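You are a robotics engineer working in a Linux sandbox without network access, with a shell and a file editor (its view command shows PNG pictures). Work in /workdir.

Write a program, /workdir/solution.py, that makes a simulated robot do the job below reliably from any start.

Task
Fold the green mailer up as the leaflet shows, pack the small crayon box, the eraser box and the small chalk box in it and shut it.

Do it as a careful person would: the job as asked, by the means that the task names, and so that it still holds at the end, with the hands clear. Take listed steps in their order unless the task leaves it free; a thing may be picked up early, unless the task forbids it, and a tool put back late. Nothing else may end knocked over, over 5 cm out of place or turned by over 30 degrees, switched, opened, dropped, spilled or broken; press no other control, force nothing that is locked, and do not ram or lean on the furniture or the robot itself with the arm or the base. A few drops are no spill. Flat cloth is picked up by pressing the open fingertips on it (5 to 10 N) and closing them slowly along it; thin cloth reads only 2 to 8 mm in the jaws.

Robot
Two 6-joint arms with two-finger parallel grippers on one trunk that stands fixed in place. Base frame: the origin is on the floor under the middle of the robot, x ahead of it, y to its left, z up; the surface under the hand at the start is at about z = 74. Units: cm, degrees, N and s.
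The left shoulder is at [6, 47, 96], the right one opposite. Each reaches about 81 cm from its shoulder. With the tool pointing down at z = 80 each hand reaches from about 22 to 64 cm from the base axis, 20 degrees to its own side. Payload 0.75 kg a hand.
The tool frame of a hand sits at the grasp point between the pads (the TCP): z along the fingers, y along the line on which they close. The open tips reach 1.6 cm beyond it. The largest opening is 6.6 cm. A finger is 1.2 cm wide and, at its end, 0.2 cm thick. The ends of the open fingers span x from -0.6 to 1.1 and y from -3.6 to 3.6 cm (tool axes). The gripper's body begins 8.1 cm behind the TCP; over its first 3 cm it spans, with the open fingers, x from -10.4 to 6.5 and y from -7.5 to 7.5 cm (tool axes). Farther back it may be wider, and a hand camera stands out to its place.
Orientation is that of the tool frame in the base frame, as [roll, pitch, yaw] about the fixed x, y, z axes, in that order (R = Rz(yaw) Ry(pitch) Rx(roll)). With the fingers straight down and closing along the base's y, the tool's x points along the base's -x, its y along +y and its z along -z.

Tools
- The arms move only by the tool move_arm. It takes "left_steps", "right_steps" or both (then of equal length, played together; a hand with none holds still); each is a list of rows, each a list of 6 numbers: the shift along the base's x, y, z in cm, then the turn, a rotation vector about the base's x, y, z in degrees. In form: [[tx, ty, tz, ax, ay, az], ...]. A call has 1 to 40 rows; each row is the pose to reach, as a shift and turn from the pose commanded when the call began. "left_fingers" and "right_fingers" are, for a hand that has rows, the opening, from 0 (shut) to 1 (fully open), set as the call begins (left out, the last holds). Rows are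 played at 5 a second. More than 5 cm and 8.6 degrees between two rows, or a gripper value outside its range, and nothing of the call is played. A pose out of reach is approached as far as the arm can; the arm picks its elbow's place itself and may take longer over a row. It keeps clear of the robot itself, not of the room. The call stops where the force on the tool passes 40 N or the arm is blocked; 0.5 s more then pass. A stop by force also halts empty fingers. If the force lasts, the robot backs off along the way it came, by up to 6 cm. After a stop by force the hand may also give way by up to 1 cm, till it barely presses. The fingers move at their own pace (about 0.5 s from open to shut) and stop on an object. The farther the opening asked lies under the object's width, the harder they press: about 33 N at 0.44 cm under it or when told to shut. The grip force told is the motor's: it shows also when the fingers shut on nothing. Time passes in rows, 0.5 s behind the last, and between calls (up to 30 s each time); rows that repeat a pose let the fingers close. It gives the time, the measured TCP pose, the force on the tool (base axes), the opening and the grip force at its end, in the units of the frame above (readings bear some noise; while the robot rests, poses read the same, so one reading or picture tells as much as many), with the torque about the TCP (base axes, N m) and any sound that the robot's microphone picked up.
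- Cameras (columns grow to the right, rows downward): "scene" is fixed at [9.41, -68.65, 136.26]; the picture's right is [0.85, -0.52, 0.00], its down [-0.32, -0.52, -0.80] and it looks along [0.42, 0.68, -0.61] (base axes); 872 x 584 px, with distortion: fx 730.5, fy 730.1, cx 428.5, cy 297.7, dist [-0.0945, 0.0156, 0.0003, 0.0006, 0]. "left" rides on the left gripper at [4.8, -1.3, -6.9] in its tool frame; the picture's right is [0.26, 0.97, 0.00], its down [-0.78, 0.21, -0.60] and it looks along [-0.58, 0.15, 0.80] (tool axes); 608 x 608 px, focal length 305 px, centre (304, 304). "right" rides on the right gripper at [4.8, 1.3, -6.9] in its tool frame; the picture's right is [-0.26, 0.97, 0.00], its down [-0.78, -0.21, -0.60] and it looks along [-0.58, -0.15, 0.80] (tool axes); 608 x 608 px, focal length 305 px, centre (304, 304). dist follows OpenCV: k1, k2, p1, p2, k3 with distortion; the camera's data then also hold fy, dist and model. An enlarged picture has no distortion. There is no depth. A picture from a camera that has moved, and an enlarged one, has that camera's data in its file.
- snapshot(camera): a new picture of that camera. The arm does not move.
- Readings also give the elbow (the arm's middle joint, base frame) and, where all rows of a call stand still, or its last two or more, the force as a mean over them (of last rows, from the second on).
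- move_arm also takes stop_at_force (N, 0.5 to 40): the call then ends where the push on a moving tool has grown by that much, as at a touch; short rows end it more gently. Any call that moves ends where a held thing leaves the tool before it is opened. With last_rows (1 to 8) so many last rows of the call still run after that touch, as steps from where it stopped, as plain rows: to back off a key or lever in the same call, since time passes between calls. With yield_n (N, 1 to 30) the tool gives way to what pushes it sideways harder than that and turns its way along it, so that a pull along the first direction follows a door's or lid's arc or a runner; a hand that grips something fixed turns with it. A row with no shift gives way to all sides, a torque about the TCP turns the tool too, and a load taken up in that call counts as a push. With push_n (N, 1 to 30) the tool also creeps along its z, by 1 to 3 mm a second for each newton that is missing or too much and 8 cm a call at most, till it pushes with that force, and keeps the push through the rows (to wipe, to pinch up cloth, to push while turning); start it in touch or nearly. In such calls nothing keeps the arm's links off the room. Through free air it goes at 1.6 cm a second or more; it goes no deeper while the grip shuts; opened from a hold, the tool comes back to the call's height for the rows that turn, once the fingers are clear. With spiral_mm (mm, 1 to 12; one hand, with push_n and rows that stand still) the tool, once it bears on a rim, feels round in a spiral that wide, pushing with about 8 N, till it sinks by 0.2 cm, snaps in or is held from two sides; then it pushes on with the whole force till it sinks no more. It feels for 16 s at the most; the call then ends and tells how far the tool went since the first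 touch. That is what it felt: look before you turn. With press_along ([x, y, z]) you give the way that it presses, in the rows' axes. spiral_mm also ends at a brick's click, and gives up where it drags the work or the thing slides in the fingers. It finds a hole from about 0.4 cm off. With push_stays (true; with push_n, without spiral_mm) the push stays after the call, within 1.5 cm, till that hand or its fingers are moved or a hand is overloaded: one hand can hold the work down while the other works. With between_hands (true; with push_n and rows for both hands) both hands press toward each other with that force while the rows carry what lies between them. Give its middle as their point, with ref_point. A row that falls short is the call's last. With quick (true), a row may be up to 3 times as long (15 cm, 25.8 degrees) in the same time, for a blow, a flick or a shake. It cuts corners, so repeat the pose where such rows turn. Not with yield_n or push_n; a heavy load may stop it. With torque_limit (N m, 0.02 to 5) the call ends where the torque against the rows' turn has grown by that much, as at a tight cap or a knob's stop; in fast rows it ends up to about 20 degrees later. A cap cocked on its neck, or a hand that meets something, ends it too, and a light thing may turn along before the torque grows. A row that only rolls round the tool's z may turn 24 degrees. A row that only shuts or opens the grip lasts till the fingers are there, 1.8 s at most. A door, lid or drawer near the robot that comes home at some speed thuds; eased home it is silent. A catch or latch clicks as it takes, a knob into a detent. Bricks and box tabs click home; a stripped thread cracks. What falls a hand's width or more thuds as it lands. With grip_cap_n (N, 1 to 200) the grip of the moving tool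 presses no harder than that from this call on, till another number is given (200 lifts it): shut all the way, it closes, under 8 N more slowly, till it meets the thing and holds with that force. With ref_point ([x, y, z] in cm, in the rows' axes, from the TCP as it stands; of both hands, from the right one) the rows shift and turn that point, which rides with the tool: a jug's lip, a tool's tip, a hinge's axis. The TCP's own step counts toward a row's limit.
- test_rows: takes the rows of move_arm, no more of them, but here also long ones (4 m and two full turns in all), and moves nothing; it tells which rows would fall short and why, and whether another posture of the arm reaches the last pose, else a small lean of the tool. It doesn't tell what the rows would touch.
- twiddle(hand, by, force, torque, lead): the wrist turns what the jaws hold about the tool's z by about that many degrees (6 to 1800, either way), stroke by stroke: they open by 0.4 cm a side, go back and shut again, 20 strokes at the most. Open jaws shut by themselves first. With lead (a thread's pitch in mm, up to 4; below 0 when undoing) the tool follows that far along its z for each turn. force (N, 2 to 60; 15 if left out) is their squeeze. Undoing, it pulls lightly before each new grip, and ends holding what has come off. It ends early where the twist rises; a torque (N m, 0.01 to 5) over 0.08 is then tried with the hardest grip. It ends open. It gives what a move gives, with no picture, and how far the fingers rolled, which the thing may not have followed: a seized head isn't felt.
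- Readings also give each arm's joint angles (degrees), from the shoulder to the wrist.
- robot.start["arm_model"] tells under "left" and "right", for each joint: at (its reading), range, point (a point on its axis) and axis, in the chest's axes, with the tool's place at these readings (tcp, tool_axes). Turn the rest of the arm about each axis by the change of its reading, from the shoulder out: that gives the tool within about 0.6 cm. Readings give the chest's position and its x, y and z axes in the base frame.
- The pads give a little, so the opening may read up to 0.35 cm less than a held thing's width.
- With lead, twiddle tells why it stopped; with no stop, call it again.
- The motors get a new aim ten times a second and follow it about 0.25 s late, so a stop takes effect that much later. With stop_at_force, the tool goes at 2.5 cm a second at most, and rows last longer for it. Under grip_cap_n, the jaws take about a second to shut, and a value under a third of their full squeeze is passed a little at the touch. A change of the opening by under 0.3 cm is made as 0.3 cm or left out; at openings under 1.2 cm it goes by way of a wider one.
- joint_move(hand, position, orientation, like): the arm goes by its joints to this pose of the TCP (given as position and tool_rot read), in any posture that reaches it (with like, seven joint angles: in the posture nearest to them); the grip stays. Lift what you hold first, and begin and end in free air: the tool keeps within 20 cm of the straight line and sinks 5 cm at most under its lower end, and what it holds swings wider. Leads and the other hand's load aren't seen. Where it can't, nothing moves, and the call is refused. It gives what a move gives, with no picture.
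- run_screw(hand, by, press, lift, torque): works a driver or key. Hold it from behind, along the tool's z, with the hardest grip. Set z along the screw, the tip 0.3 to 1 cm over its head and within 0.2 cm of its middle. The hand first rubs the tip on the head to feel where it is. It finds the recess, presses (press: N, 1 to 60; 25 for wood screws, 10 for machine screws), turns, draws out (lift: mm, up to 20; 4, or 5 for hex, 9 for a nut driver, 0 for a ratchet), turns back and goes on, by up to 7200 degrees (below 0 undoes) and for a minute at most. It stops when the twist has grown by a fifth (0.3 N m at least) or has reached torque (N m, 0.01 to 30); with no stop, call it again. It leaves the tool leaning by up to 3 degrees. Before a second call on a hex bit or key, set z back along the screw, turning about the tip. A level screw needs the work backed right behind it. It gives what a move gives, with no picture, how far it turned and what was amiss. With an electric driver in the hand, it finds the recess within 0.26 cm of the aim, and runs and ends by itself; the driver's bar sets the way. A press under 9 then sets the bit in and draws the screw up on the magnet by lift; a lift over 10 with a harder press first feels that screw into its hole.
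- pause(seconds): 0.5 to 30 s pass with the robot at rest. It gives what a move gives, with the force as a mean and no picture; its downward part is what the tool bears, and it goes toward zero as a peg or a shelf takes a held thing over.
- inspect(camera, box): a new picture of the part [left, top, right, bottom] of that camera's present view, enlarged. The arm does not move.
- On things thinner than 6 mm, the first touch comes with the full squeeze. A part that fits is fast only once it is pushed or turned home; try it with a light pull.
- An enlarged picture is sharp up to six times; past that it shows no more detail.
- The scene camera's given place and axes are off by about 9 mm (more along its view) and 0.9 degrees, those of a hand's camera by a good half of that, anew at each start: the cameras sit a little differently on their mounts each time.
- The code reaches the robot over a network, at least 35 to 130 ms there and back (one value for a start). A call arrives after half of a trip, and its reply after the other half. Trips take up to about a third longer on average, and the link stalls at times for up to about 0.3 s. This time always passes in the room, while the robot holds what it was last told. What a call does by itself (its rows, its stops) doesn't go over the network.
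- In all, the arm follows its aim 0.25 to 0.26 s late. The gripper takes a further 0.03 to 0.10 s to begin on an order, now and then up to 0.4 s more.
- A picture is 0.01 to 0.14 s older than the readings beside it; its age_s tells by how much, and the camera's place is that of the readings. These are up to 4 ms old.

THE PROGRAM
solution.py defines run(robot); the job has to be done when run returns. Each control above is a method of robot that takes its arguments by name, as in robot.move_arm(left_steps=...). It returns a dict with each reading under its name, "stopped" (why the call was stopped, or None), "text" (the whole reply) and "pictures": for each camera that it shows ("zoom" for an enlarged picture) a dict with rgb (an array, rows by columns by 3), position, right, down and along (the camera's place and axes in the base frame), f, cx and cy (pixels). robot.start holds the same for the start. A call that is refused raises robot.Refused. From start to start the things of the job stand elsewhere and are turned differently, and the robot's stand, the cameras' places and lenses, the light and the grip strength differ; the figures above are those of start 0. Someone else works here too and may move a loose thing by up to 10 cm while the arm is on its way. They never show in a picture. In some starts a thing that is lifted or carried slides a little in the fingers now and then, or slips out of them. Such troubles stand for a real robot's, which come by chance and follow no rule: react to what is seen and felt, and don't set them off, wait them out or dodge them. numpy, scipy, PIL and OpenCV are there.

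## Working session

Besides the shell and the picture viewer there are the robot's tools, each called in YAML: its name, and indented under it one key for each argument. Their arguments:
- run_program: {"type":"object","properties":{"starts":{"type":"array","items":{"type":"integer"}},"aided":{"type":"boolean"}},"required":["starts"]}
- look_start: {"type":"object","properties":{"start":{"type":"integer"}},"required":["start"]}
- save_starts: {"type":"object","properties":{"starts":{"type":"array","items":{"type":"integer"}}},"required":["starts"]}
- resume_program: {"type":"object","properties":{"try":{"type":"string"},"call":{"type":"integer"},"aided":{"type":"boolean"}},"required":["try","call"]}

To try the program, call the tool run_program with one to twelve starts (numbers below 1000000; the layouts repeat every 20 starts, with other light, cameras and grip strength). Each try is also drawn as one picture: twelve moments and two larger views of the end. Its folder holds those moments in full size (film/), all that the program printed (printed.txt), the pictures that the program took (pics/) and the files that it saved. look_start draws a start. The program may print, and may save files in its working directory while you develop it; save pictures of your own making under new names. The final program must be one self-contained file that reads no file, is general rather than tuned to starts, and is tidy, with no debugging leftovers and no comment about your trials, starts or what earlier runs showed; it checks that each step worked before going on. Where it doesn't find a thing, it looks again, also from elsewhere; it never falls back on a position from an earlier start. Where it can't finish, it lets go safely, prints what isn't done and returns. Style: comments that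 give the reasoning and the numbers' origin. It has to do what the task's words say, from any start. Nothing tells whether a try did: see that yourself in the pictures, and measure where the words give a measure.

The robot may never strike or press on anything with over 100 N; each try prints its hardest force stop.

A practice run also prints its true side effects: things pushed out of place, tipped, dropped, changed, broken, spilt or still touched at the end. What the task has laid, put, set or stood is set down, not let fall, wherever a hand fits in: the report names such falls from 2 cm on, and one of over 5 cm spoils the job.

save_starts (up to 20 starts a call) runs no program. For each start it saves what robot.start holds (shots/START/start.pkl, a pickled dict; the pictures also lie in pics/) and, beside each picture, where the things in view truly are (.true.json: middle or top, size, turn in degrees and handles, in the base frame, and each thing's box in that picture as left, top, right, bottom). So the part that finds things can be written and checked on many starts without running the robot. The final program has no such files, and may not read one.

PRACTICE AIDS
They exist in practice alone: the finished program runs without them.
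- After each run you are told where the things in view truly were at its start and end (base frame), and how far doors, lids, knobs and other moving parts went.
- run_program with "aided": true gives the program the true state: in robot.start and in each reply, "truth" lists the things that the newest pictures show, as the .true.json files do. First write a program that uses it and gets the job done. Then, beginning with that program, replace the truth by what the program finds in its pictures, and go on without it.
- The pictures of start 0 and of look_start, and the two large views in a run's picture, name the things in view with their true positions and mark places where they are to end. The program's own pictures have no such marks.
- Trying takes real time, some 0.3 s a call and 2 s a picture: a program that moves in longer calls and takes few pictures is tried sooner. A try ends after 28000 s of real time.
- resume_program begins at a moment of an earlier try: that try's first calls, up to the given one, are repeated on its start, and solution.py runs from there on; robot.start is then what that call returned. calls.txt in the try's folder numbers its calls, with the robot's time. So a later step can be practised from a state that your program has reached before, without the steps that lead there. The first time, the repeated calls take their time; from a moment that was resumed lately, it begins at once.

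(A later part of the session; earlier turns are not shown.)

```bash
cd /workdir; for s in 209 210 211; do echo == $s; dev/lg 230 104 $s | awk '/STEP 5/{f=1} f' > /tmp/l$s.txt; grep -n "TROUBLE\|STEP" /tmp/l$s.txt | head -4; done; awk '/STEP 6/{f=1} f' /tmp/l209.txt | head -60
```

```text
== 209
1:[283] STEP 5 roll the right side wall
26:[324] STEP 6 roll the left side wall
63:[382] TROUBLE the left side wall does not click home
103:[444] TROUBLE the left side wall does not click home
== 210
1:[219] STEP 5 roll the right side wall
40:[279] TROUBLE the right side wall does not click home
82:[342] TROUBLE the right side wall does not click home
124:[405] TROUBLE the right side wall does not click home
== 211
1:[268] STEP 5 roll the right side wall
16:[292] TROUBLE the mailer does not look as it should
28:[310] TROUBLE the mailer does not look as it should
39:[328] TROUBLE the mailer does not look as it should
[324] STEP 6 roll the left side wall
[325] open_and_leave:108 l e[0.1 0 -0.1] F[-5 -4 2] w3.48 
[331] LOOK hold:129 3 778 0.78 moved [0 0.1] 0 off [0.34 0.11] 0.2 {'innerR': (92, 85)}
[333] shut_on_card:113 r e[-0.1 0.1 0] F[0 2 1] w0.19 mailer(33.1,-20.9,74.2,-93,0)
[334] hold:139 r e[-0.1 0.3 0.3] F[2 3 8] w0.19 
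[337] LOOK raise_flap:54 2 372 0.75 moved [-0.2 0.3] -1 off [0.2 0.21] 0.5 {'topR': (86, 94), 'innerR': (93, 85)}
[338] raise_flap:57 r e[0 0 0] F[0 -3 1] w0.17 | l e[-0.1 0 -0.2] F[-2 -2 2] w6.57 lid=1 mailer(33.0,-21.2,75.6,-94,8)
[339] raise_flap:58 l e[0 -0.1 0] F[-5 -3 1] w6.57 
[340] raise_flap:64 r e[0.1 0.1 0.3] F[2 2 1] w0.19 | l e[-0.1 -0.1 -0.5] F[-1 1 -5] w6.59 topL=18 innerL=14 mailer(32.8,-20.9,74.5,-94,2)
[341] raise_flap:65 l e[0.2 -0.1 0.2] F[-3 -2 2] w6.57 lid=4
[342] raise_flap:66 l e[0 -0.2 -0.1] F[6 4 -2] w6.57 mailer(32.9,-20.5,74.6,-94,3)
[343] raise_flap:67 topL=48 innerL=-0
[346] LOOK raise_flap:70 2 467 0.75 moved [-0.2 -0.3] 0 off [0.22 0.14] 0.6 {'innerL': (-3, 0), 'topR': (85, 94), 'innerR': (93, 85)}
[349] LOOK raise_flap:54 2 331 0.53 moved [-0.3 0.7] 0 off [0.97 0.34] 0.5 {'topR': (84, 94), 'innerR': (93, 85)}
[350] raise_flap:57 r e[0 0 0.1] F[-1 -3 1] w0.17 | l e[0.1 0.2 0] F[-2 -4 1] w6.57 lid=1 mailer(33.0,-20.8,76.1,-94,11)
[351] raise_flap:58 l e[-0.3 0.4 0] F[-6 -3 3] w6.55 topL=90 innerL=4 mailer(33.0,-21.2,75.9,-93,11)
[352] raise_flap:64 r e[0.1 0.1 0.3] F[2 -1 5] w0.17 | l e[0 0.1 0] F[-1 0 -4] w6.59 topL=58 innerL=2 mailer(32.9,-20.9,74.3,-94,1)
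[353] raise_flap:65 l e[0.1 0 0.2] F[-4 -2 2] w6.57 
[354] raise_flap:66 l e[0 -0.1 -0.1] F[0 0 1] w6.57 
[355] raise_flap:67 topL=48
[358] LOOK raise_flap:70 2 518 0.81 moved [0.5 -0.7] 0 off [0.18 0.2] 0.5 {'innerL': (4, 0), 'topR': (83, 94), 'innerR': (93, 85)}
[361] LOOK raise_flap:54 2 320 0.57 moved [-0.8 0.6] 0 off [0.84 0.94] 0.4 {'topL': (56, 48), 'topR': (81, 94), 'innerR': (94, 85)}
[362] raise_flap:57 r e[-0.1 0 0] F[0 -2 1] w0.17 | l e[0 0.1 0.1] F[1 1 2] w6.57 mailer(32.8,-21.0,75.6,-94,9)
[363] raise_flap:58 l e[-0.3 0.2 0] F[-5 -3 2] w6.57 topL=83 innerL=4
[364] raise_flap:64 r e[0.1 0.2 0.3] F[2 0 5] w0.17 | l e[-0.2 0 0] F[-1 0 -4] w6.59 topL=65 mailer(33.0,-21.0,74.2,-94,1)
[365] raise_flap:65 l e[0 -0.1 0.1] F[-5 -4 1] w6.57 
[366] raise_flap:66 l e[0.1 -0.1 0] F[-2 -1 1] w6.57 
[367] raise_flap:67 topL=48 innerL=0
[370] LOOK raise_flap:70 2 515 0.80 moved [0.9 -0.6] 0 off [0.23 0.23] 0.3 {'innerL': (12, 0), 'topR': (81, 94), 'innerR': (94, 85)}
[373] LOOK raise_flap:54 2 303 0.56 moved [-0.9 0.7] 0 off [0.95 1.14] 0.3 {'innerL': (10, 0), 'outerR': (82, 90), 'topR': (80, 94), 'innerR': (94, 85)}
[374] raise_flap:57 r e[-0.1 0.1 0] F[0 -1 2] w0.17 | l e[0.1 0 -0.1] F[0 1 1] w6.57 mailer(32.9,-21.1,75.6,-94,9)
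[375] raise_flap:58 l e[-0.2 0.4 0] F[-5 -3 3] w6.57 topL=83 innerL=4
[376] raise_flap:64 r e[0.1 0.1 0.3] F[3 0 1] w0.17 | l e[0 0.1 0.1] F[-1 -1 -3] w6.59 topL=66 mailer(32.9,-21.1,74.2,-94,0)
[377] raise_flap:65 l e[0 0 0] F[-6 -4 1] w6.57 
[378] raise_flap:66 l e[0 0 -0.1] F[-5 -3 1] w6.57 
[379] raise_flap:67 topL=48 innerL=0
[382] LOOK raise_flap:70 2 514 0.81 moved [0.9 -0.8] 0 off [0.22 0.25] 0.3 {'innerL': (7, 0), 'topR': (79, 94), 'innerR': (94, 85)}
[382] TROUBLE the left side wall does not click home
[383] open_and_leave:108 r e[0 -0.2 -0.1] F[0 2 -3] w2.49 
[385] LOOK recover:169 1 353 0.77 moved [0 0.1] 0 off [0.31 0.25] 0.4 {'lid': (2, 1), 'tuck': (2, 0), 'earBR': (80, 89), 'topR': (79, 94), 'innerR': (94, 85)}
[389] LOOK recover:171 3 916 0.91 moved [0 -0.2] 0 off [0.15 0.25] 0.5 {'earFL': (76, 64), 'earBL': (75, 31), 'earFR': (81, 89), 'topR': (73, 94), 'innerR': (96, 85)}
[393] LOOK hold:129 3 906 0.82 moved [0 0.2] 0 off [0.32 0.2] 0.6 {'earFR': (82, 89), 'earBR': (78, 89), 'topR': (72, 94), 'innerR': (96, 85)}
[395] shut_on_card:113 r e[0 0.1 0] F[0 2 1] w0.21 
[396] hold:139 r e[-0.1 0.3 0.3] F[1 3 6] w0.21 
[397] raise_flap:54 back=91
[399] LOOK raise_flap:54 2 368 0.71 moved [-0.1 0.3] 0 off [0.39 0.2] 0.8 {'earBR': (78, 89), 'topR': (73, 94), 'innerR': (97, 85)}
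[400] raise_flap:57 r e[-0.1 0 -0.1] F[-1 -2 2] w0.21 | l e[0 0 0.1] F[0 0 1] w6.57 mailer(33.1,-21.1,75.5,-94,8)
[401] raise_flap:58 l e[-0.2 0.3 0.1] F[-5 -2 2] w6.57 topL=96 innerL=7
[402] raise_flap:64 r e[0.1 0.2 0.2] F[4 -1 3] w0.21 | l e[-0.1 0 0] F[-1 0 -4] w6.59 topL=73 innerL=3 mailer(33.0,-21.0,74.3,-94,1)
[403] raise_flap:65 l e[0.1 0 0.1] F[-6 -3 2] w6.57 
[404] raise_flap:66 l e[0 0 0.2] F[7 4 -2] w6.57 
[405] raise_flap:67 topL=50 innerL=0
[408] LOOK raise_flap:70 2 513 0.82 moved [0 -0.3] -1 off [0.12 0.18] 0.2 {'innerL': (8, 0), 'earBR': (78, 89), 'topR': (73, 94), 'innerR': (97, 85)}
[411] LOOK raise_flap:54 2 405 0.59 moved [-0.6 0.7] 0 off [0.82 0.67] 0.2 {'innerL': (8, 0), 'earFR': (82, 89), 'earBR': (78, 89), 'topR': (72, 94), 'innerR': (97, 85)}
[412] raise_flap:57 r e[-0.1 0 -0.1] F[-1 -3 3] w0.21 | l e[0 0 0.1] F[0 0 2] w6.57 mailer(32.9,-21.0,75.6,-94,9)
[413] raise_flap:58 l e[-0.2 0.3 -0.1] F[-6 -3 1] w6.57 topL=90 innerL=5
[414] raise_flap:64 r e[0.1 0.2 0.3] F[3 0 2] w0.21 | l e[-0.1 0 0] F[-2 -1 -4] w6.59 topL=68 mailer(33.0,-21.0,74.2,-94,0)
[415] raise_flap:65 l e[0 -0.2 0.1] F[-5 -4 2] w6.57 
[416] raise_flap:66 l e[0.1 -0.2 0.2] F[-1 0 2] w6.57 
[417] raise_flap:67 topL=50 innerL=0
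```

```bash
cd /workdir; head -30 /tmp/l209.txt; echo; head -62 /tmp/l210.txt; echo; head -42 /tmp/l211.txt
```

```text
[283] STEP 5 roll the right side wall
[284] let_go:120 l e[0 0.1 0.2] F[11 4 -2] w0.17 front=88
[285] open_and_leave:108 l e[0 0 0] F[9 3 -3] w3.48 front=84
[291] LOOK hold:129 3 676 0.83 moved [-0.2 0.1] 0 off [0.23 0.25] 0.3 {'earFL': (81, 64), 'earBL': (78, 31)}
[293] shut_on_card:113 l e[0.1 -0.1 -0.1] F[-5 -4 2] w0.17 
[294] hold:139 l e[0.3 0.2 0.7] F[4 4 0] w0.17 back=88 lid=4
[295] hold:146 l e[0.3 0.2 0.7] F[-7 -4 6] w0.17 mailer(32.5,-20.8,74.2,-93,0)
[298] LOOK raise_flap:54 2 357 0.61 moved [0.3 -0.2] 0 off [0.35 0.07] 0.4 {'earFL': (80, 64), 'earBL': (78, 31)}
[299] raise_flap:57 l e[0.2 0.1 0.6] F[5 3 -2] w0.17 | r e[0 0.5 0.1] F[-1 -1 2] w6.55 outerL=5 topL=3 mailer(32.4,-20.5,76.0,-93,9)
[300] raise_flap:58 r e[0 0.1 0] F[0 0 2] w6.55 
[301] raise_flap:64 l e[0.3 0.2 0.7] F[-5 -4 4] w0.17 | r e[0.1 0 -0.1] F[2 2 -4] w6.57 outerR=16 topR=8 innerR=7 mailer(32.5,-20.7,74.2,-93,0)
[302] raise_flap:65 r e[-0.1 0.2 0.3] F[1 1 4] w6.54 earFR=90 earBR=90 outerR=90 topR=84 innerR=10
[303] raise_flap:66 r e[-0.1 0.2 0.2] F[0 1 5] w6.54 topR=95
[304] raise_flap:67 outerL=1 outerR=50 topR=53 innerR=2
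[307] LOOK raise_flap:70 2 452 0.78 moved [-0.1 -0.1] 0 off [0.22 0.14] 0.1 {'earFL': (80, 64), 'earBL': (78, 31), 'topR': (48, 53), 'innerR': (6, 2)}
[310] LOOK fold_side:169 2 468 0.81 moved [0 0.1] 0 off [0.27 0.16] 0.0 {'earFL': (79, 64), 'earBL': (77, 31), 'topR': (46, 53), 'innerR': (6, 2)}
[312] lay_over:91 r e[-0.4 0.2 0.3] F[-1 -1 6] w6.59 outerR=80 topR=83 innerR=26
[313] roll_flap:137 r e[-0.1 0.2 0.2] F[2 -2 3] w3.91 outerR=90 topR=96 innerR=46 mailer(32.5,-21.1,74.1,-92,0)
[314] roll_flap:138 r e[0 0.1 0.1] F[4 -1 4] w2.79 innerR=65 mailer(32.6,-20.8,74.1,-94,0)
[315] clamp:110 r e[0.2 0.2 0.1] F[1 -1 8] w0.87 topR=72 innerR=108
[316] NOTE heard: click
[316] draw_down:122 r e[0.2 0.2 0.3] F[3 -2 13] w0.91 topR=80 innerR=100
[317] roll_flap:141 r e[0.1 0 -0.2] F[-2 2 -3] w3.12 front=88
[321] LOOK fold_side:173 2 518 0.84 [417, 420] moved [0.1 0.2] 0 off [0.2 0.16] -0.0 {'front': (91, 88), 'earFL': (79, 64), 'earBL': (77, 31)}
[323] press_home:152 r e[-0.2 0.3 0.6] F[8 -6 18] w0.0 topR=94 innerR=85
[324] STEP 6 roll the left side wall
[325] open_and_leave:108 l e[0.1 0 -0.1] F[-5 -4 2] w3.48 
[331] LOOK hold:129 3 778 0.78 moved [0 0.1] 0 off [0.34 0.11] 0.2 {'innerR': (92, 85)}
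[333] shut_on_card:113 r e[-0.1 0.1 0] F[0 2 1] w0.19 mailer(33.1,-20.9,74.2,-93,0)
[334] hold:139 r e[-0.1 0.3 0.3] F[2 3 8] w0.19 

[219] STEP 5 roll the right side wall
[220] let_go:120 l e[0 0.1 -0.1] F[8 2 -3] w0.19 mailer(32.4,-16.5,74.4,-87,3)
[221] open_and_leave:108 l e[0 -0.1 -0.1] F[-7 -2 1] w3.5 mailer(32.4,-16.5,74.1,-87,0)
[227] LOOK hold:129 3 677 0.88 moved [-1.9 0.1] 0 off [0.33 -0.42] -0.7 {'back': (73, 73)}
[229] shut_on_card:113 l e[0.1 0 0.1] F[-1 -1 2] w0.19 
[230] hold:139 l e[0.1 0.3 0.8] F[4 4 0] w0.19 back=89 lid=3
[231] hold:146 l e[0.2 0.2 0.8] F[-6 -4 6] w0.19 mailer(32.6,-20.0,74.2,-92,0)
[234] LOOK raise_flap:54 2 370 0.94 moved [0.2 -0.1] 0 off [0.19 -0.6] -0.2 {}
[235] raise_flap:57 l e[0.2 0 0.3] F[5 4 -1] w0.19 | r e[0 0.1 0] F[-1 -2 2] w6.57 outerL=8 mailer(32.5,-19.9,75.5,-92,8)
[236] raise_flap:58 r e[0 0.1 -0.1] F[1 1 1] w6.57 
[237] raise_flap:64 l e[0.2 0.3 0.8] F[-5 -3 5] w0.19 | r e[0 0 -0.2] F[2 2 -5] w6.6 outerR=3 topR=19 innerR=14 mailer(32.5,-20.2,74.6,-93,3)
[238] raise_flap:65 r e[-0.2 0 0] F[0 0 2] w6.57 back=85 lid=6 outerL=3
[239] raise_flap:66 r e[0 -0.2 -0.1] F[-1 1 0] w6.57 
[240] raise_flap:67 topR=48 innerR=-0
[243] LOOK raise_flap:70 2 417 0.83 moved [0.3 -0.2] -1 off [0.15 -0.44] -0.8 {'topR': (51, 48), 'innerR': (-1, 0)}
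[246] LOOK raise_flap:54 2 389 0.87 moved [0.2 -0.1] 0 off [0.07 -0.62] -0.7 {}
[247] raise_flap:57 l e[0.2 -0.1 0.4] F[4 4 0] w0.19 | r e[0.1 0.2 -0.1] F[-1 -2 2] w6.57 back=89 lid=2 outerL=11 mailer(32.3,-20.2,75.9,-93,11)
[248] raise_flap:58 r e[0.3 0.2 0] F[2 1 2] w6.57 topR=91 innerR=5
[249] raise_flap:64 l e[0.2 0.3 0.8] F[-6 -4 5] w0.19 | r e[0.1 0 -0.2] F[1 3 -3] w6.6 topR=62 innerR=2 mailer(32.5,-20.2,74.4,-92,2)
[250] raise_flap:65 r e[-0.1 0.3 0.1] F[1 1 2] w6.57 outerL=2
[251] raise_flap:66 r e[0 0 -0.1] F[-1 1 1] w6.57 
[252] raise_flap:67 topR=49
[255] LOOK raise_flap:70 2 438 0.87 moved [-0.5 0.2] 0 off [0.23 -0.33] -1.0 {'innerR': (0, 0)}
[258] LOOK raise_flap:54 2 403 0.90 moved [0.5 -0.2] 0 off [0 -0.85] -0.9 {'topR': (57, 49)}
[259] raise_flap:57 l e[0.2 0 0.4] F[4 4 -1] w0.19 | r e[0 0.2 0] F[-1 -2 2] w6.57 outerL=9 mailer(32.4,-19.9,75.6,-92,9)
[260] raise_flap:58 r e[0.2 0.2 -0.1] F[2 1 3] w6.57 topR=88 innerR=5
[261] raise_flap:64 l e[0.1 0.3 0.8] F[-7 -4 6] w0.19 | r e[0.1 0.1 -0.1] F[1 1 -3] w6.6 topR=67 mailer(32.6,-19.9,74.2,-92,0)
[262] raise_flap:65 r e[-0.1 0.2 0] F[1 0 2] w6.57 outerL=1
[263] raise_flap:66 r e[0 0 -0.1] F[-1 1 1] w6.57 
[264] raise_flap:67 topR=49 innerR=0
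[267] LOOK raise_flap:70 2 468 0.88 moved [-0.4 0.2] 0 off [0.15 -0.68] -0.8 {'innerR': (2, 0)}
[270] LOOK raise_flap:54 2 404 0.91 moved [0.3 -0.2] 0 off [-0.07 -1] -0.8 {'wingL': (-7, 0)}
[271] raise_flap:57 l e[0.1 0 0.4] F[5 4 -1] w0.19 | r e[0.1 0 -0.1] F[-1 -3 2] w6.57 outerL=8 mailer(32.5,-19.8,75.5,-92,8)
[272] raise_flap:58 r e[0.2 0.2 -0.1] F[3 1 1] w6.57 topR=87 innerR=5
[273] raise_flap:64 l e[0.1 0.4 0.8] F[-5 -4 6] w0.19 | r e[0.2 0 -0.2] F[1 3 -3] w6.6 topR=68 mailer(32.7,-19.9,74.2,-92,0)
[274] raise_flap:65 r e[0 -0.1 0] F[1 -1 1] w6.57 outerL=1
[275] raise_flap:66 r e[0 -0.1 0] F[1 -2 1] w6.57 
[276] raise_flap:67 topR=49 innerR=0
[279] LOOK raise_flap:70 2 460 0.87 moved [-0.4 0.4] 0 off [0.22 -0.63] -0.4 {'earFL': (81, 88), 'wingL': (-8, 0), 'innerR': (3, 0)}
[279] TROUBLE the right side wall does not click home
[280] open_and_leave:108 l e[0.1 0 0.1] F[0 0 -3] w2.51 back=83
[281] open_and_leave:109 mailer(32.3,-19.7,74.1,-88,0)
[282] LOOK recover:169 1 197 0.70 moved [-0.3 -0.1] 4 off [0.49 -0.74] -0.2 {'lid': (0, 1), 'tuck': (2, 0), 'earFL': (81, 88), 'wingL': (-8, 0)}
[286] LOOK recover:171 3 664 0.94 moved [-0.3 -0.2] 0 off [0.24 -0.43] -0.6 {'earFL': (80, 88), 'innerL': (-8, 0), 'earBR': (76, 63), 'topR': (60, 49)}
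[290] LOOK hold:129 3 678 0.82 moved [0 0] 0 off [0.28 -0.4] -0.5 {'earFL': (80, 88), 'topR': (62, 49)}
[291] hold:131 back=79
[292] shut_on_card:113 l e[0.1 0 0.1] F[6 5 0] w0.19 
[293] hold:139 l e[0.1 0.4 0.9] F[3 4 1] w0.19 back=88
[294] hold:146 l e[0.4 -0.1 0.8] F[-6 -4 6] w0.19 back=85 lid=6 mailer(31.9,-20.2,74.2,-92,0)
[297] LOOK raise_flap:54 2 342 0.89 moved [0.6 -0.5] 1 off [0.06 -0.94] -0.1 {'earFL': (79, 88), 'topR': (61, 49)}
[298] raise_flap:57 l e[0.3 -0.1 0.5] F[5 4 -1] w0.19 | r e[0 0.2 0.1] F[-1 -3 2] w6.57 back=88 outerL=9 mailer(32.1,-19.9,75.6,-93,9)
[299] raise_flap:58 r e[0.1 0.1 0] F[2 1 2] w6.57 topR=88 innerR=5
[300] raise_flap:64 l e[0.2 0.3 0.9] F[-6 -4 6] w0.19 | r e[0.1 0 0] F[2 2 -3] w6.6 topR=71 mailer(32.4,-19.9,74.2,-92,0)
[301] raise_flap:65 r e[-0.2 0.1 0.1] F[1 1 2] w6.57 outerL=1
[302] raise_flap:66 r e[0 0.2 0] F[-1 0 2] w6.57 
[303] raise_flap:67 topR=50 innerR=0
[306] LOOK raise_flap:70 2 472 0.95 moved [-0.4 0.7] -1 off [0.23 -0.62] -1.1 {'earFL': (79, 88), 'innerR': (-5, 0)}
[309] LOOK raise_flap:54 2 416 0.92 moved [0.4 -0.2] 0 off [0.05 -0.96] -0.7 {'earFL': (78, 88), 'topR': (61, 50)}
[310] raise_flap:57 l e[0.3 0 0.5] F[6 3 0] w0.19 | r e[0 0.1 0] F[-2 -2 1] w6.57 lid=2 outerL=8 mailer(32.4,-19.8,75.5,-92,8)
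[311] raise_flap:58 r e[0.2 0.2 0] F[2 1 2] w6.57 topR=88 innerR=5
[312] raise_flap:64 l e[0.2 0.4 0.9] F[-6 -5 4] w0.19 | r e[0 0.1 -0.1] F[1 2 -3] w6.6 topR=70 mailer(32.7,-19.9,74.2,-92,0)
[313] raise_flap:65 r e[-0.1 0 0.1] F[1 1 2] w6.57 outerL=1

[268] STEP 5 roll the right side wall
[269] let_go:120 l e[0.3 0 0.2] F[10 4 -3] w0.19 front=88
[270] open_and_leave:108 l e[0.1 -0.1 -0.2] F[-5 -2 1] w3.49 front=85
[276] LOOK hold:129 3 638 0.72 moved [0.1 0] 0 off [-0.13 0.18] -0.8 {}
[278] shut_on_card:113 l e[0.1 -0.1 0] F[-5 -5 2] w0.19 
[279] hold:139 l e[0.2 0.3 0.8] F[4 4 1] w0.19 back=88 lid=3
[280] hold:146 l e[0.3 0.2 0.8] F[-7 -4 8] w0.19 mailer(32.8,-20.6,74.3,-92,1)
[283] LOOK raise_flap:54 2 429 0.69 moved [0.3 -0.2] 0 off [-0.08 0] 0.1 {}
[284] raise_flap:57 l e[0.2 0.1 0.4] F[6 5 -1] w0.19 | r e[0.1 0.1 0.1] F[-2 -2 2] w6.59 outerL=9 mailer(32.8,-20.3,75.6,-93,9)
[285] raise_flap:58 r e[0.1 0.1 0] F[0 0 2] w6.59 
[286] raise_flap:64 l e[0.2 0.3 0.8] F[-6 -4 6] w0.19 | r e[0.1 0 -0.2] F[1 1 -4] w6.59 outerR=15 topR=8 innerR=6 mailer(32.9,-20.5,74.2,-93,1)
[287] raise_flap:65 r e[-0.3 0.3 0.4] F[1 0 5] w6.56 earFR=90 earBR=90 outerR=90 topR=85 innerR=10
[288] raise_flap:66 r e[-0.2 0.2 0.4] F[-1 1 4] w6.56 outerR=88 topR=95
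[289] raise_flap:67 outerL=1 outerR=48 topR=54 innerR=2
[292] LOOK raise_flap:70 2 196 0.42 moved [-0.3 0] -1 off [-0.15 0.19] -0.7 {'topR': (49, 54), 'innerR': (4, 2)}
[292] TROUBLE the mailer does not look as it should
[293] open_and_leave:108 l e[0.1 0.1 0.1] F[0 0 -2] w2.5 back=82
[294] open_and_leave:109 mailer(32.4,-20.1,74.1,-88,0)
[295] LOOK recover:169 1 104 0.48 moved [-0.4 -0.2] 3 off [0.1 -0.05] -1.7 {'lid': (-1, 1), 'tuck': (2, 0), 'outerL': (-24, 0)}
[296] watch:103 earFR=87
[299] LOOK recover:171 3 649 0.83 moved [-0.7 -0.5] 4 off [-0.17 0.22] -1.1 {'earFL': (14, 86)}
[303] LOOK hold:129 3 574 0.79 moved [-0.1 0.1] 0 off [-0.12 0.28] -1.4 {'earFL': (15, 86)}
[304] hold:131 back=78
[305] shut_on_card:113 l e[0.1 0.1 0] F[4 3 0] w0.19 
[306] hold:139 l e[0.1 0.5 0.8] F[4 4 -1] w0.19 back=88
[307] hold:146 l e[0.4 0 0.8] F[-6 -6 6] w0.19 back=85 lid=6 mailer(32.4,-20.9,74.3,-93,1)
[310] LOOK fold_side:169 2 257 0.48 moved [0.2 0.1] -1 off [0.2 0.21] -1.8 {'lid': (-1, 6), 'earFL': (14, 86), 'topR': (49, 54), 'innerR': (5, 1)}
[310] TROUBLE the mailer does not look as it should
[311] open_and_leave:108 l e[0.2 0.2 0.2] F[-4 -4 1] w2.5 back=80 lid=0
[312] open_and_leave:109 mailer(32.0,-20.5,74.1,-89,0)
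[313] LOOK recover:169 1 105 0.56 moved [-0.1 -0.3] 3 off [0.25 0.08] -1.1 {'lid': (-2, 1), 'tuck': (2, 0), 'earFL': (13, 86), 'outerL': (-15, 0), 'topL': (-21, 0)}
[314] watch:103 earBR=80
[317] LOOK recover:171 3 528 0.66 moved [0 -0.5] 0 off [-0.27 0.07] -0.7 {'earBL': (86, 76), 'topL': (-23, 0), 'innerL': (-13, 0)}
[321] LOOK hold:129 3 472 0.63 moved [-0.1 0.2] -1 off [-0.11 0.22] -1.3 {'earBL': (85, 76), 'outerL': (12, 0), 'topL': (-16, 0)}
[323] shut_on_card:113 l e[0 0.2 0] F[-4 -3 2] w0.19 back=77
[324] hold:139 l e[0 0.3 0.8] F[6 5 0] w0.19 back=88 lid=4
[325] hold:146 l e[0.4 -0.4 0.8] F[-7 -5 4] w0.19 back=84 lid=7 mailer(31.8,-21.0,74.3,-93,1)
[328] LOOK fold_side:169 2 268 0.46 moved [0.1 0.1] -1 off [0.45 0.26] -1.7 {'back': (91, 84), 'lid': (-2, 7), 'earFL': (5, 86), 'earBL': (85, 76), 'outerL': (12, 1), 'topL': (-16, 0), 'topR': (54, 54), 'innerR': (3, 1)}
[328] TROUBLE the mailer does not look as it should
[329] open_and_leave:108 l e[-0.1 0.1 0.5] F[0 0 -2] w2.5 back=79 lid=0
[330] open_and_leave:109 outerR=45 mailer(31.3,-20.7,74.1,-89,0)
[331] LOOK recover:169 1 89 0.36 moved [-2.4 -0.4] 3 off [0.62 2.54] -1.0 {'lid': (-6, 0), 'tuck': (13, 0), 'earFL': (5, 86), 'earBL': (84, 76), 'outerL': (-34, 0), 'topL': (-16, 0), 'wingR': (9, 0)}
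```

```bash
cd /workdir; dev/lg 250 104 209 | awk '/STEP 3/{f=1} /STEP 5/{f=0} f' | head -70; echo; dev/lg 250 104 210 | awk '/STEP 3/{f=1} /STEP 5/{f=0} f' | head -60; ls runs/104_start211/pics | sed -n 40,75p
```

```text
[235] STEP 3 fold the left ears in
[239] LOOK hold:129 3 573 0.95 moved [0 0] 0 off [0.33 0.23] 0.4 {'front': (86, 84)}
[241] shut_on_card:113 r e[0 0.2 0.1] F[1 1 5] w0.17 
[242] hold:139 r e[0 0.2 0.3] F[3 -1 13] w0.17 
[243] hold:146 r e[0.1 0.5 0.3] F[4 -3 8] w0.17 mailer(33.3,-20.5,74.3,-97,1)
[246] LOOK fold_ears:32 2 483 0.90 moved [-0.1 0.2] 0 off [0.22 0.21] 0.7 {'back': (79, 76)}
[247] NOTE left hand out of reach, approached as far as the arm can: row 13 (row 13: joint 2 at its end (1 is at the shoulder); short by 0.3 cm and 0.0 degrees)
[248] fold_ears:36 l e[-2.3 3.2 -0.9] F[-12 -1 3] w0.0 front=87 back=86 earBL=58 mailer(33.1,-20.4,74.4,-98,4)
[249] fold_ears:37 l e[-2.6 3.7 -0.8] F[-4 9 -3] w0.0 
[250] fold_ears:38 front=91 back=80 earBL=31 mailer(32.4,-19.8,74.6,-94,7)
[251] fold_ears:35 earFL=5
[252] fold_ears:36 l e[-1.8 2.8 -0.2] F[-14 -3 2] w0.0 back=75 earFL=105 wingL=5 mailer(33.4,-20.9,74.9,-102,9)
[253] fold_ears:37 l e[-1.8 3.3 -0.2] F[-5 5 0] w0.0 earFL=111 wingL=11
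[254] fold_ears:38 earFL=100 wingL=1 mailer(33.1,-20.4,74.9,-97,9)
[255] watch:103 earFL=64
[257] LOOK fold_ears:41 2 363 0.62 moved [0 -0.2] -1 off [0.23 0.23] -0.0 {'back': (86, 77), 'earFL': (83, 64)}
[257] STEP 4 fold the right ears in
[258] let_go:120 r e[-0.1 0 0.1] F[-1 3 -2] w0.17 front=88 mailer(33.0,-20.3,74.2,-98,0)
[259] open_and_leave:108 r e[0 -0.1 0] F[-1 2 -1] w3.48 front=84
[265] LOOK hold:129 3 508 0.89 moved [0 0] 0 off [0.28 0.15] 0.7 {'front': (87, 84), 'earFL': (82, 64), 'earBL': (79, 31)}
[267] shut_on_card:113 l e[0.2 0 0.1] F[1 1 4] w0.17 
[268] hold:139 l e[0.3 0.2 0.8] F[4 1 1] w0.17 
[269] hold:146 l e[0.2 0.6 0.8] F[-3 1 4] w0.17 mailer(33.4,-20.7,74.1,-88,0)
[272] LOOK fold_ears:32 2 410 0.94 moved [0.2 0.2] 0 off [0.25 0.24] -0.2 {'back': (75, 75), 'earFL': (82, 64), 'earBL': (78, 31)}
[274] fold_ears:36 r e[0 -0.1 -0.2] F[2 2 -3] w0.0 back=72 earBR=134
[275] fold_ears:37 r e[0 0 -0.1] F[1 0 -2] w0.0 
[276] fold_ears:38 earBR=78
[278] fold_ears:36 r e[0.1 -0.1 -0.1] F[1 3 -3] w0.0 earFR=153 mailer(33.4,-20.6,74.2,-86,0)
[279] fold_ears:37 r e[-0.1 0.1 0] F[1 0 -2] w0.0 earFR=148
[280] fold_ears:38 earFR=86
[283] LOOK fold_ears:41 2 468 0.93 moved [0 0] 1 off [0.32 0.27] 0.3 {'earFL': (81, 64), 'earBL': (78, 31), 'earFR': (83, 86)}

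[171] STEP 3 fold the left ears in
[175] LOOK hold:129 3 614 0.69 moved [-0.1 0] 0 off [0.26 -0.36] -1.0 {'front': (86, 83), 'back': (81, 79)}
[177] shut_on_card:113 r e[-0.1 0 -0.1] F[0 3 0] w0.19 
[178] hold:139 r e[-0.1 0 0.1] F[0 3 1] w0.19 
[179] hold:146 r e[0 0.1 0.1] F[2 -4 2] w0.19 back=76 mailer(32.8,-19.9,74.1,-95,0)
[182] LOOK fold_ears:32 2 383 0.90 moved [-0.1 0.1] 0 off [0.36 -0.35] -0.3 {'back': (76, 76), 'earFL': (1, -1)}
[184] fold_ears:36 l e[0.2 -0.2 -0.1] F[-6 -4 2] w0.0 earBL=134
[185] fold_ears:37 l e[0.2 -0.2 -0.1] F[4 3 -3] w0.0 
[186] fold_ears:38 back=73 earBL=76
[188] fold_ears:36 l e[-0.4 0.4 0] F[-8 -3 1] w0.0 earFL=143
[189] fold_ears:37 l e[-0.3 0.4 0] F[-8 -3 1] w0.0 earFL=152
[190] fold_ears:38 earFL=89
[193] LOOK fold_ears:41 2 445 0.92 moved [-0.1 0.2] 0 off [0.41 -0.37] -0.7 {'earFL': (85, 89)}
[193] STEP 4 fold the right ears in
[194] let_go:120 r e[-0.1 -0.1 -0.1] F[-1 3 0] w0.19 front=88
[195] open_and_leave:108 r e[-0.1 -0.2 0] F[0 0 1] w3.5 front=84
[201] LOOK hold:129 3 582 0.98 moved [0 -0.1] 0 off [0.3 -0.46] -0.6 {'front': (87, 84)}
[203] shut_on_card:113 l e[0.1 0 0.1] F[-7 -4 1] w0.19 front=86
[204] hold:139 l e[0.2 0.2 0.8] F[6 3 2] w0.19 mailer(33.3,-19.9,74.2,-94,0)
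[205] hold:146 l e[0.3 0.6 0.8] F[-8 -3 5] w0.19 front=84 mailer(33.4,-20.2,74.1,-87,0)
[208] LOOK fold_ears:32 2 535 0.98 moved [0.1 0.2] 0 off [0.19 -0.45] -0.8 {'back': (73, 72), 'earFR': (1, -1)}
[210] fold_ears:36 r e[0.3 0.1 -0.1] F[3 2 -2] w0.0 earBR=105 mailer(32.7,-18.4,74.4,-87,1)
[211] fold_ears:37 r e[0.2 0 -0.1] F[1 2 -3] w0.0 earBR=111
[212] fold_ears:38 earBR=63
[214] fold_ears:36 r e[0 -0.1 0.1] F[-1 4 -2] w0.0 earFR=2
[215] fold_ears:37 r e[0 0 0.1] F[0 -2 2] w0.0 
[219] LOOK fold_ears:41 2 541 0.93 moved [-1.9 -0.8] 0 off [0.19 -0.32] -0.1 {'earFR': (84, 1), 'earBR': (75, 63)}
043_left.png
046_scene.json
046_scene.png
049_scene.json
049_scene.png
050_left.json
050_left.png
051_right.json
051_right.png
058_scene.json
058_scene.png
059_left.json
059_left.png
060_right.json
060_right.png
062_scene.json
062_scene.png
063_left.json
063_left.png
064_right.json
064_right.png
071_scene.json
071_scene.png
072_left.json
072_left.png
073_right.json
073_right.png
075_scene.json
075_scene.png
076_left.json
076_left.png
077_right.json
077_right.png
084_scene.json
084_scene.png
085_left.json
```

```bash
cd /workdir; cat src/c_vision.py
```

```text
from b_mailer import *

# ----------------------------------------------------------------------------------------------
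# Pictures
# ----------------------------------------------------------------------------------------------

SHRINK = 4


class View:
    """A picture with its camera's pose (x right, y down, z ahead)."""

    def __init__(self, picture):
        u, _, v = np.linalg.svd(np.array([picture["right"], picture["down"], picture["along"]], float).T)
        self.pose = Pose(picture["position"], u @ v)
        self.f = vec(picture["f"], picture.get("fy", picture["f"]))
        self.centre = vec(picture["cx"], picture["cy"]) - 0.5
        self.dist = picture.get("dist")
        self.rgb = np.asarray(picture["rgb"])
        # The tint is the log ratio of red and of blue to green; the 12 grey levels keep the grain of
        # dark parts out of it. `green` is about 0.4 on the card and about 0 on the table in any light.
        soft = cv2.GaussianBlur(self.rgb.astype(np.float32), (0, 0), 0.7)
        self.tint = np.log((soft[..., ::2] + 12) / (soft[..., 1:2] + 12))
        self.green = -self.tint.max(2)
        self.bright = soft.max(2)
        # Against the light the card is nearly black, yet still green when pooled with its dark neighbours.
        dark = (self.bright < 24).astype(np.float32)[..., None]
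        pooled = cv2.GaussianBlur(np.dstack([self.rgb * dark, dark]), (0, 0), 2.5)
        red, green, blue = np.moveaxis(pooled[..., :3] + pooled[..., 3:] + 1e-6, 2, 0)
        self.green = np.where(dark[..., 0], np.maximum(self.green, np.log(green / np.maximum(red, blue)) - 0.1), self.green)
        self.not_green = self.rgb[..., ::2].mean(2, dtype=np.float32)
        # +1 on card, -1 where there is surely none, 0 on dark things: the robot may hide card there.
        self.vote = np.where(self.green > 0.2, 1, np.where((self.green < 0.1) & (self.bright > 90), -1, 0)).astype(np.float32)
        self.coarse = cv2.resize(self.vote, None, fx=1 / SHRINK, fy=1 / SHRINK, interpolation=cv2.INTER_AREA)

    def depth(self, points):
        return (points - self.pose.p) @ self.pose.R[:, 2]

    def project(self, points):
        d = (points - self.pose.p) @ self.pose.R
        xy = d[..., :2] / np.maximum(d[..., 2:], 1e-3)
        if self.dist is not None:
            r2 = np.minimum(np.sum(xy * xy, -1, keepdims=True), 1.5)
            xy = xy * (1 + self.dist[0] * r2 + self.dist[1] * r2 * r2)
        return xy * self.f + self.centre

    def shows(self, points, rim=4):
        uv = self.project(points)
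        size = vec(*self.rgb.shape[1::-1])
        return (self.depth(points) > 2) & np.all((uv > rim) & (uv < size - 1 - rim), -1)


def sample(image, uv, outside=0.0):
    return map_coordinates(image, [uv[..., 1], uv[..., 0]], order=1, cval=outside)


def sharpest_rise(image, uv, normal, offset):
    """Sub-pixel place of the rise in `image` within 2.5 px of the offset along the normal."""
    e = np.arange(-2.5, 2.6, 0.5)
    profile = sample(image, uv[:, None] + (offset[:, None] + e)[..., None] * normal[:, None])
    rise = np.maximum(np.diff(profile, axis=1), 0) ** 2 + 1e-6
    return offset + rise @ (e[1:] - 0.25) / rise.sum(1)


def contour(view, poses):
    """Points on the panels' edges as the view sees them: panel, place, pixel, outward normal in the
    picture, and how far along the ray just outside of the edge another panel lies (1 = at the edge)."""
    panel = EDGES[:, 0].astype(int)
    R = np.array([poses[n].R for n in NAMES])[panel]
    P = np.einsum("nij,nj->ni", R[:, :, :2], EDGES[:, 1:3]) + np.array([poses[n].p for n in NAMES])[panel]
    along = np.einsum("nij,nj->ni", R[:, :, :2], EDGES[:, 3:5])
    out = np.cross(along, P - view.pose.p)
    out *= (np.sign(np.sum(out * np.cross(along, R[:, :, 2]), 1)) / np.linalg.norm(out, axis=1))[:, None]
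    P = P + R[:, :, 2] * (CARD / 2 * np.sign(np.sum(out * R[:, :, 2], 1)))[:, None]
    seen = view.shows(P)
    panel, P, along, out = panel[seen], P[seen], along[seen], out[seen]
    uv = view.project(P)
    normal = (view.project(P + 0.01 * along) - uv)[:, ::-1] * [1, -1]
    outward = np.sign(np.sum(normal * (view.project(P + 0.01 * out) - uv), 1))
    normal *= (outward / (np.linalg.norm(normal, axis=1) + 1e-12))[:, None]
    hits = ray_hits(poses, view.pose.p, P + 0.3 * out - view.pose.p)
    hits[np.arange(len(P)), panel] = np.inf
    return panel, P, uv, normal, hits.min(1, initial=np.inf)


def overlap(views, pose, angles):
    """The sum of the views' votes inside the mailer's silhouette: a coarse but far-reaching measure of fit."""
    panels = [(pose @ p)(np.pad(PANELS[n]["outline"], ((0, 0), (0, 1)))) for n, p in folded(angles).items()]
    total = 0.0
    for view in views:
        mask = np.zeros(view.coarse.shape, np.uint8)
        for P in panels:
            d = view.depth(P) - 1
            if d.min() < 0:
                P = [c for p, q, a, b in zip(P, np.roll(P, -1, 0), d, np.roll(d, -1))
                     for c in [p] * int(a > 0) + [p + (q - p) * a / (a - b + 1e-9)] * int(a * b < 0)]
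            if len(P) > 2:
                uv = (view.project(np.array(P)) + 0.5) / SHRINK - 0.5
                cv2.fillPoly(mask, [np.round(uv * 16).astype(np.int32)], 1, shift=4)
        total += view.coarse[mask > 0].sum()
    return total


def seek_outline(view, uv, normal, reach):
    """Offsets along the normals to where green gives way to something lit that is not green.
    Dark things don't count: they may be a finger in front of the card."""
    step = 0.5 if reach < 8 else 1.0
    s = np.arange(-reach - 4, reach + 4.01, step)
    k = int(3 / step)
    line = uv[:, None] + s[None, :, None] * normal[:, None]
    green, bright = sample(view.green, line), sample(view.bright, line)
    card = np.cumsum(np.clip((green - 0.1) / 0.15, 0, 1), 1)
    behind = np.cumsum(np.clip((0.25 - green) / 0.15, 0, 1) * np.clip((bright - 45) / 25, 0, 1), 1)
    j = np.arange(k, len(s) - k - 1)
    score = np.minimum(card[:, j] - card[:, j - k], behind[:, j + k] - behind[:, j]) / k
    best = np.argmax(score - 0.3 * np.abs(s[j]) / reach, 1)
    found = score[np.arange(len(uv)), best] > 0.6
    return sharpest_rise(view.not_green, uv, normal, s[j][best] + step / 2), found


class Fit:
    """Draws the model onto the green outline in some views, by Gauss-Newton steps with a narrowing search.
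    Unknown are the mailer's pose, a correction of each camera and the named creases; the `doubt`s
    are their standard deviations beforehand (cm, degrees)."""

    def __init__(self, views, pose, angles, doubt, camera_doubt, crease_doubt=None, reaches=(24, 16, 10, 6, 4, 3)):
        self.views, self.pose, self.angles = views, pose, dict(angles)
        self.creases = list(crease_doubt or {})
        spread = np.r_[doubt, np.tile(np.repeat(camera_doubt, 3), len(views)), [crease_doubt[n] for n in self.creases]]
        prior = np.diag(1 / spread ** 2)
        x = np.zeros(len(spread))
        for reach in reaches:
            J, r, self.panel, self.against = self.measure(reach)
            scale = max(0.7, reach / 5)
            dx = np.zeros(len(x))
            for widen in (3, 2, 1, 1, 1):
                # Neighbouring edge points share their errors, so each counts as twice as noisy.
                w = 1 / (1 + ((r - J @ dx) / (scale * widen)) ** 2) / (2 * scale) ** 2
                information = (J * w[:, None]).T @ J + prior
                dx = np.linalg.solve(information, J.T @ (w * r) - prior @ x)
            x += dx
            self.apply(dx)
        self.covariance = np.linalg.inv(information)
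        self.panel = self.panel[np.abs(r - J @ dx) < 1.5]
        self.support = len(self.panel)
        self.agreement = self.support / (self.support + len(self.against) + 1)

    def measure(self, reach):
        """Derivatives, offsets and panels of the edge points found, and the panels of those that the picture denies."""
        poses = {n: self.pose @ p for n, p in folded(self.angles).items()}
        first_crease = 6 + 6 * len(self.views)
        rows, offsets, panels, against = [], [], [], []
        for k, view in enumerate(self.views):
            panel, P, uv, normal, behind = contour(view, poses)
            offset, found = seek_outline(view, uv, normal, reach)
            use = found & np.isinf(behind)
            wrong = (sample(view.vote, uv - 4 * normal) < 0) | (sample(view.vote, uv + 4 * normal) > 0)
            against.append(panel[wrong & ~found & np.isinf(behind)])
            panel, P, uv, normal = panel[use], P[use], uv[use], normal[use]
            G = np.stack([np.sum((view.project(P + 0.01 * e) - uv) * normal, 1) / 0.01 for e in np.eye(3)], 1)
            J = np.zeros((len(P), first_crease + len(self.creases)))
            J[:, :6] = np.c_[G, np.radians(np.cross(P - self.pose.p, G))]
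            J[:, 6 + 6 * k:12 + 6 * k] = -np.c_[G, np.radians(np.cross(P - view.pose.p, G))]
            for i, name in enumerate(self.creases):
                swing = np.cross(poses[name].R @ PANELS[name]["axis"], P - poses[name](PANELS[name]["pivot"]))
                J[:, first_crease + i] = CARRIED[panel, NAMES.index(name)] * np.radians(np.sum(swing * G, 1))
            rows.append(J)
            offsets.append(offset[use])
            panels.append(panel)
        return np.vstack(rows), np.concatenate(offsets), np.concatenate(panels), np.concatenate(against)

    def apply(self, dx):
        def moved(pose, d):
            return Pose(pose.p + d[:3], rot(d[3:6]) @ pose.R)

        self.pose = moved(self.pose, dx)
        for k, view in enumerate(self.views):
            view.pose = moved(view.pose, dx[6 + 6 * k:])
        for name, d in zip(self.creases, dx[6 + 6 * len(self.views):]):
            self.angles[name] = self.angles.get(name, 0.0) + d


def on_table(x, y, yaw):
    return Pose((x, y, TABLE + CARD / 2), rz(yaw))


def climb(views, pose, angles, creases):
    """Pattern search for the best overlap, over the pose on the table and the named creases. Each cm
    and degree of change has its price, so that what the views don't show stays as it was believed."""
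    price = np.r_[8, 8, 2, np.full(len(creases), 0.5)]

    def state(x):
        return on_table(*pose.p[:2] + x[:2], pose.yaw + x[2]), {**angles, **{n: angles[n] + d for n, d in zip(creases, x[3:])}}

    def score(x):
        return overlap(views, *state(x)) - price @ np.abs(x)

    x = np.zeros(len(price))
    best = score(x)
    for size in (4, 4, 2, 2, 1, 1, 0.5):
        for i in range(len(x))[::-1]:
            if i >= 3 and size == 4:
                values = np.arange(0, 111, 10) - angles[creases[i - 3]]
            else:
                values = x[i] + vec(-2, -1, 1, 2) * size * (1 if i < 2 else 4)
            for value in values:
                candidate = np.r_[x[:i], value, x[i + 1:]]
                if (s := score(candidate)) > best:
                    x, best = candidate, s
    return state(x)


def match(views, votes, height, outlines, yaws):
    """Lays the views' votes (+1 for, -1 against) on a 0.5 cm map at that height and tries the outlines
    on it everywhere. Returns the best pose, and the share of the outlines that had a vote for it."""
    cell, x0, y0 = 0.5, -15.0, -85.0
    half = int(np.linalg.norm(np.vstack(outlines), axis=1).max() / cell) + 4
    Y, X = np.meshgrid(np.arange(y0, 75, cell), np.arange(x0, 100, cell))
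    P = np.stack([X, Y, np.full_like(X, height)], -1)
    # At a grazing angle, upright things would smear far over the map.
    steep = [np.linalg.norm(P - v.pose.p, axis=2) < 2.5 * (v.pose.p[2] - height) for v in views]
    laid = np.array([ok * v.shows(P) * sample(vote, v.project(P)) for v, vote, ok in zip(views, votes, steep)], np.float32)
    total, best = np.clip(laid.sum(0), -1, 1), (-np.inf,)
    for yaw in yaws:
        shape = np.zeros((2 * half + 1, 2 * half + 1), np.uint8)
        for outline in outlines:
            corners = (outline @ rz(yaw)[:2, :2].T / cell + half)[:, ::-1]
            cv2.fillPoly(shape, [np.round(corners * 16).astype(np.int32)], 1, shift=4)
        rim = cv2.dilate(shape, np.ones((9, 9), np.uint8)) - shape
        _, score, _, (j, i) = cv2.minMaxLoc(cv2.matchTemplate(total, shape - np.float32(0.5) * rim, cv2.TM_CCORR))
        if score > best[0]:
            share = np.mean(laid[:, i:i + len(shape), j:j + len(shape)].max(0)[shape > 0] > 0)
            best = (score, on_table(x0 + (i + half) * cell, y0 + (j + half) * cell, yaw), share)
    return best[1:]


def find_blank(views):
    votes = [np.where(v.green > 0.22, 1.0, -1.0 * (v.bright > 70)) for v in views]
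    return match(views, votes, TABLE + CARD, [p["outline"] for p in PANELS.values()], range(-180, 180, 4))


def find_fingertips(views, tip, opening):
    """Corrects `tip`, the fingertips' pose in a hand camera's frame, on the open fingers' outline.
    The fingers are what stays dark in all views while the room behind them changes."""
    view = views[0]
    image = np.max([v.bright for v in views], 0)
    table = np.median(image[:200])
    t = np.linspace(0.15, 0.9, 14)[:, None]
    points, along, middle = [], [], []
    for s in (-1, 1):
        # Outline edges of a finger, triangulated from pictures at several openings: the 1 cm wide
        # end, and the first 2 cm of the inner far edge and of the outer near edge.
        for a, b in (((0.5, 0, 0), (-0.5, 0, 0)), ((-0.5, 0, 0), (-1.28, 0.21, -2)), ((0.46, 0.09, 0), (0.83, 0.94, -2))):
            a, b = ((vec(*c) + [0, opening / 2, 0]) * [1, s, 1] for c in (a, b))
            points.append(a + t * (b - a))
            along.append(np.tile(unit(b - a), (len(t), 1)))
            middle.append(np.tile(vec(0, s * (opening / 2 + 0.3), -1.2), (len(t), 1)))
    points, along, middle = np.vstack(points), np.vstack(along), np.vstack(middle)

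    def pixels(pose, P):
        d = pose(P)
        return d[:, :2] / d[:, 2:] * view.f + view.centre

    x = np.zeros(6)
    for reach in (18, 12, 8, 5, 3):
        pose = tip @ nudge(x)
        uv = pixels(pose, points)
        normal = (pixels(pose, points + 0.01 * along) - uv)[:, ::-1] * [1, -1]
        normal *= (np.sign(np.sum(normal * (uv - pixels(pose, middle)), 1)) / np.linalg.norm(normal, axis=1))[:, None]
        s = np.arange(-reach - 3, reach + 3.1)
        lit = np.clip((sample(image, uv[:, None] + s[None, :, None] * normal[:, None]) / table - 0.4) / 0.3, 0, 1)
        rise = lit[:, 4:] - lit[:, :-4]
        best = np.argmax(rise - 0.3 * np.abs(s[2:-2]) / reach, 1)
        found = rise[np.arange(len(uv)), best] > 0.5
        edge = uv + sharpest_rise(image, uv, normal, s[2:-2][best])[:, None] * normal

        def misfit(x):
            off = np.sum((pixels(tip @ nudge(x), points) - edge) * normal, 1)[found]
            return np.r_[off / max(1.0, reach / 5), x[:3] / 1.0, x[3:] / 0.4]

        result = least_squares(misfit, x, loss="soft_l1")
        x = result.x
    return tip @ nudge(x), np.sum(np.abs(result.fun[:-6]) < 1.5) / len(points)
```

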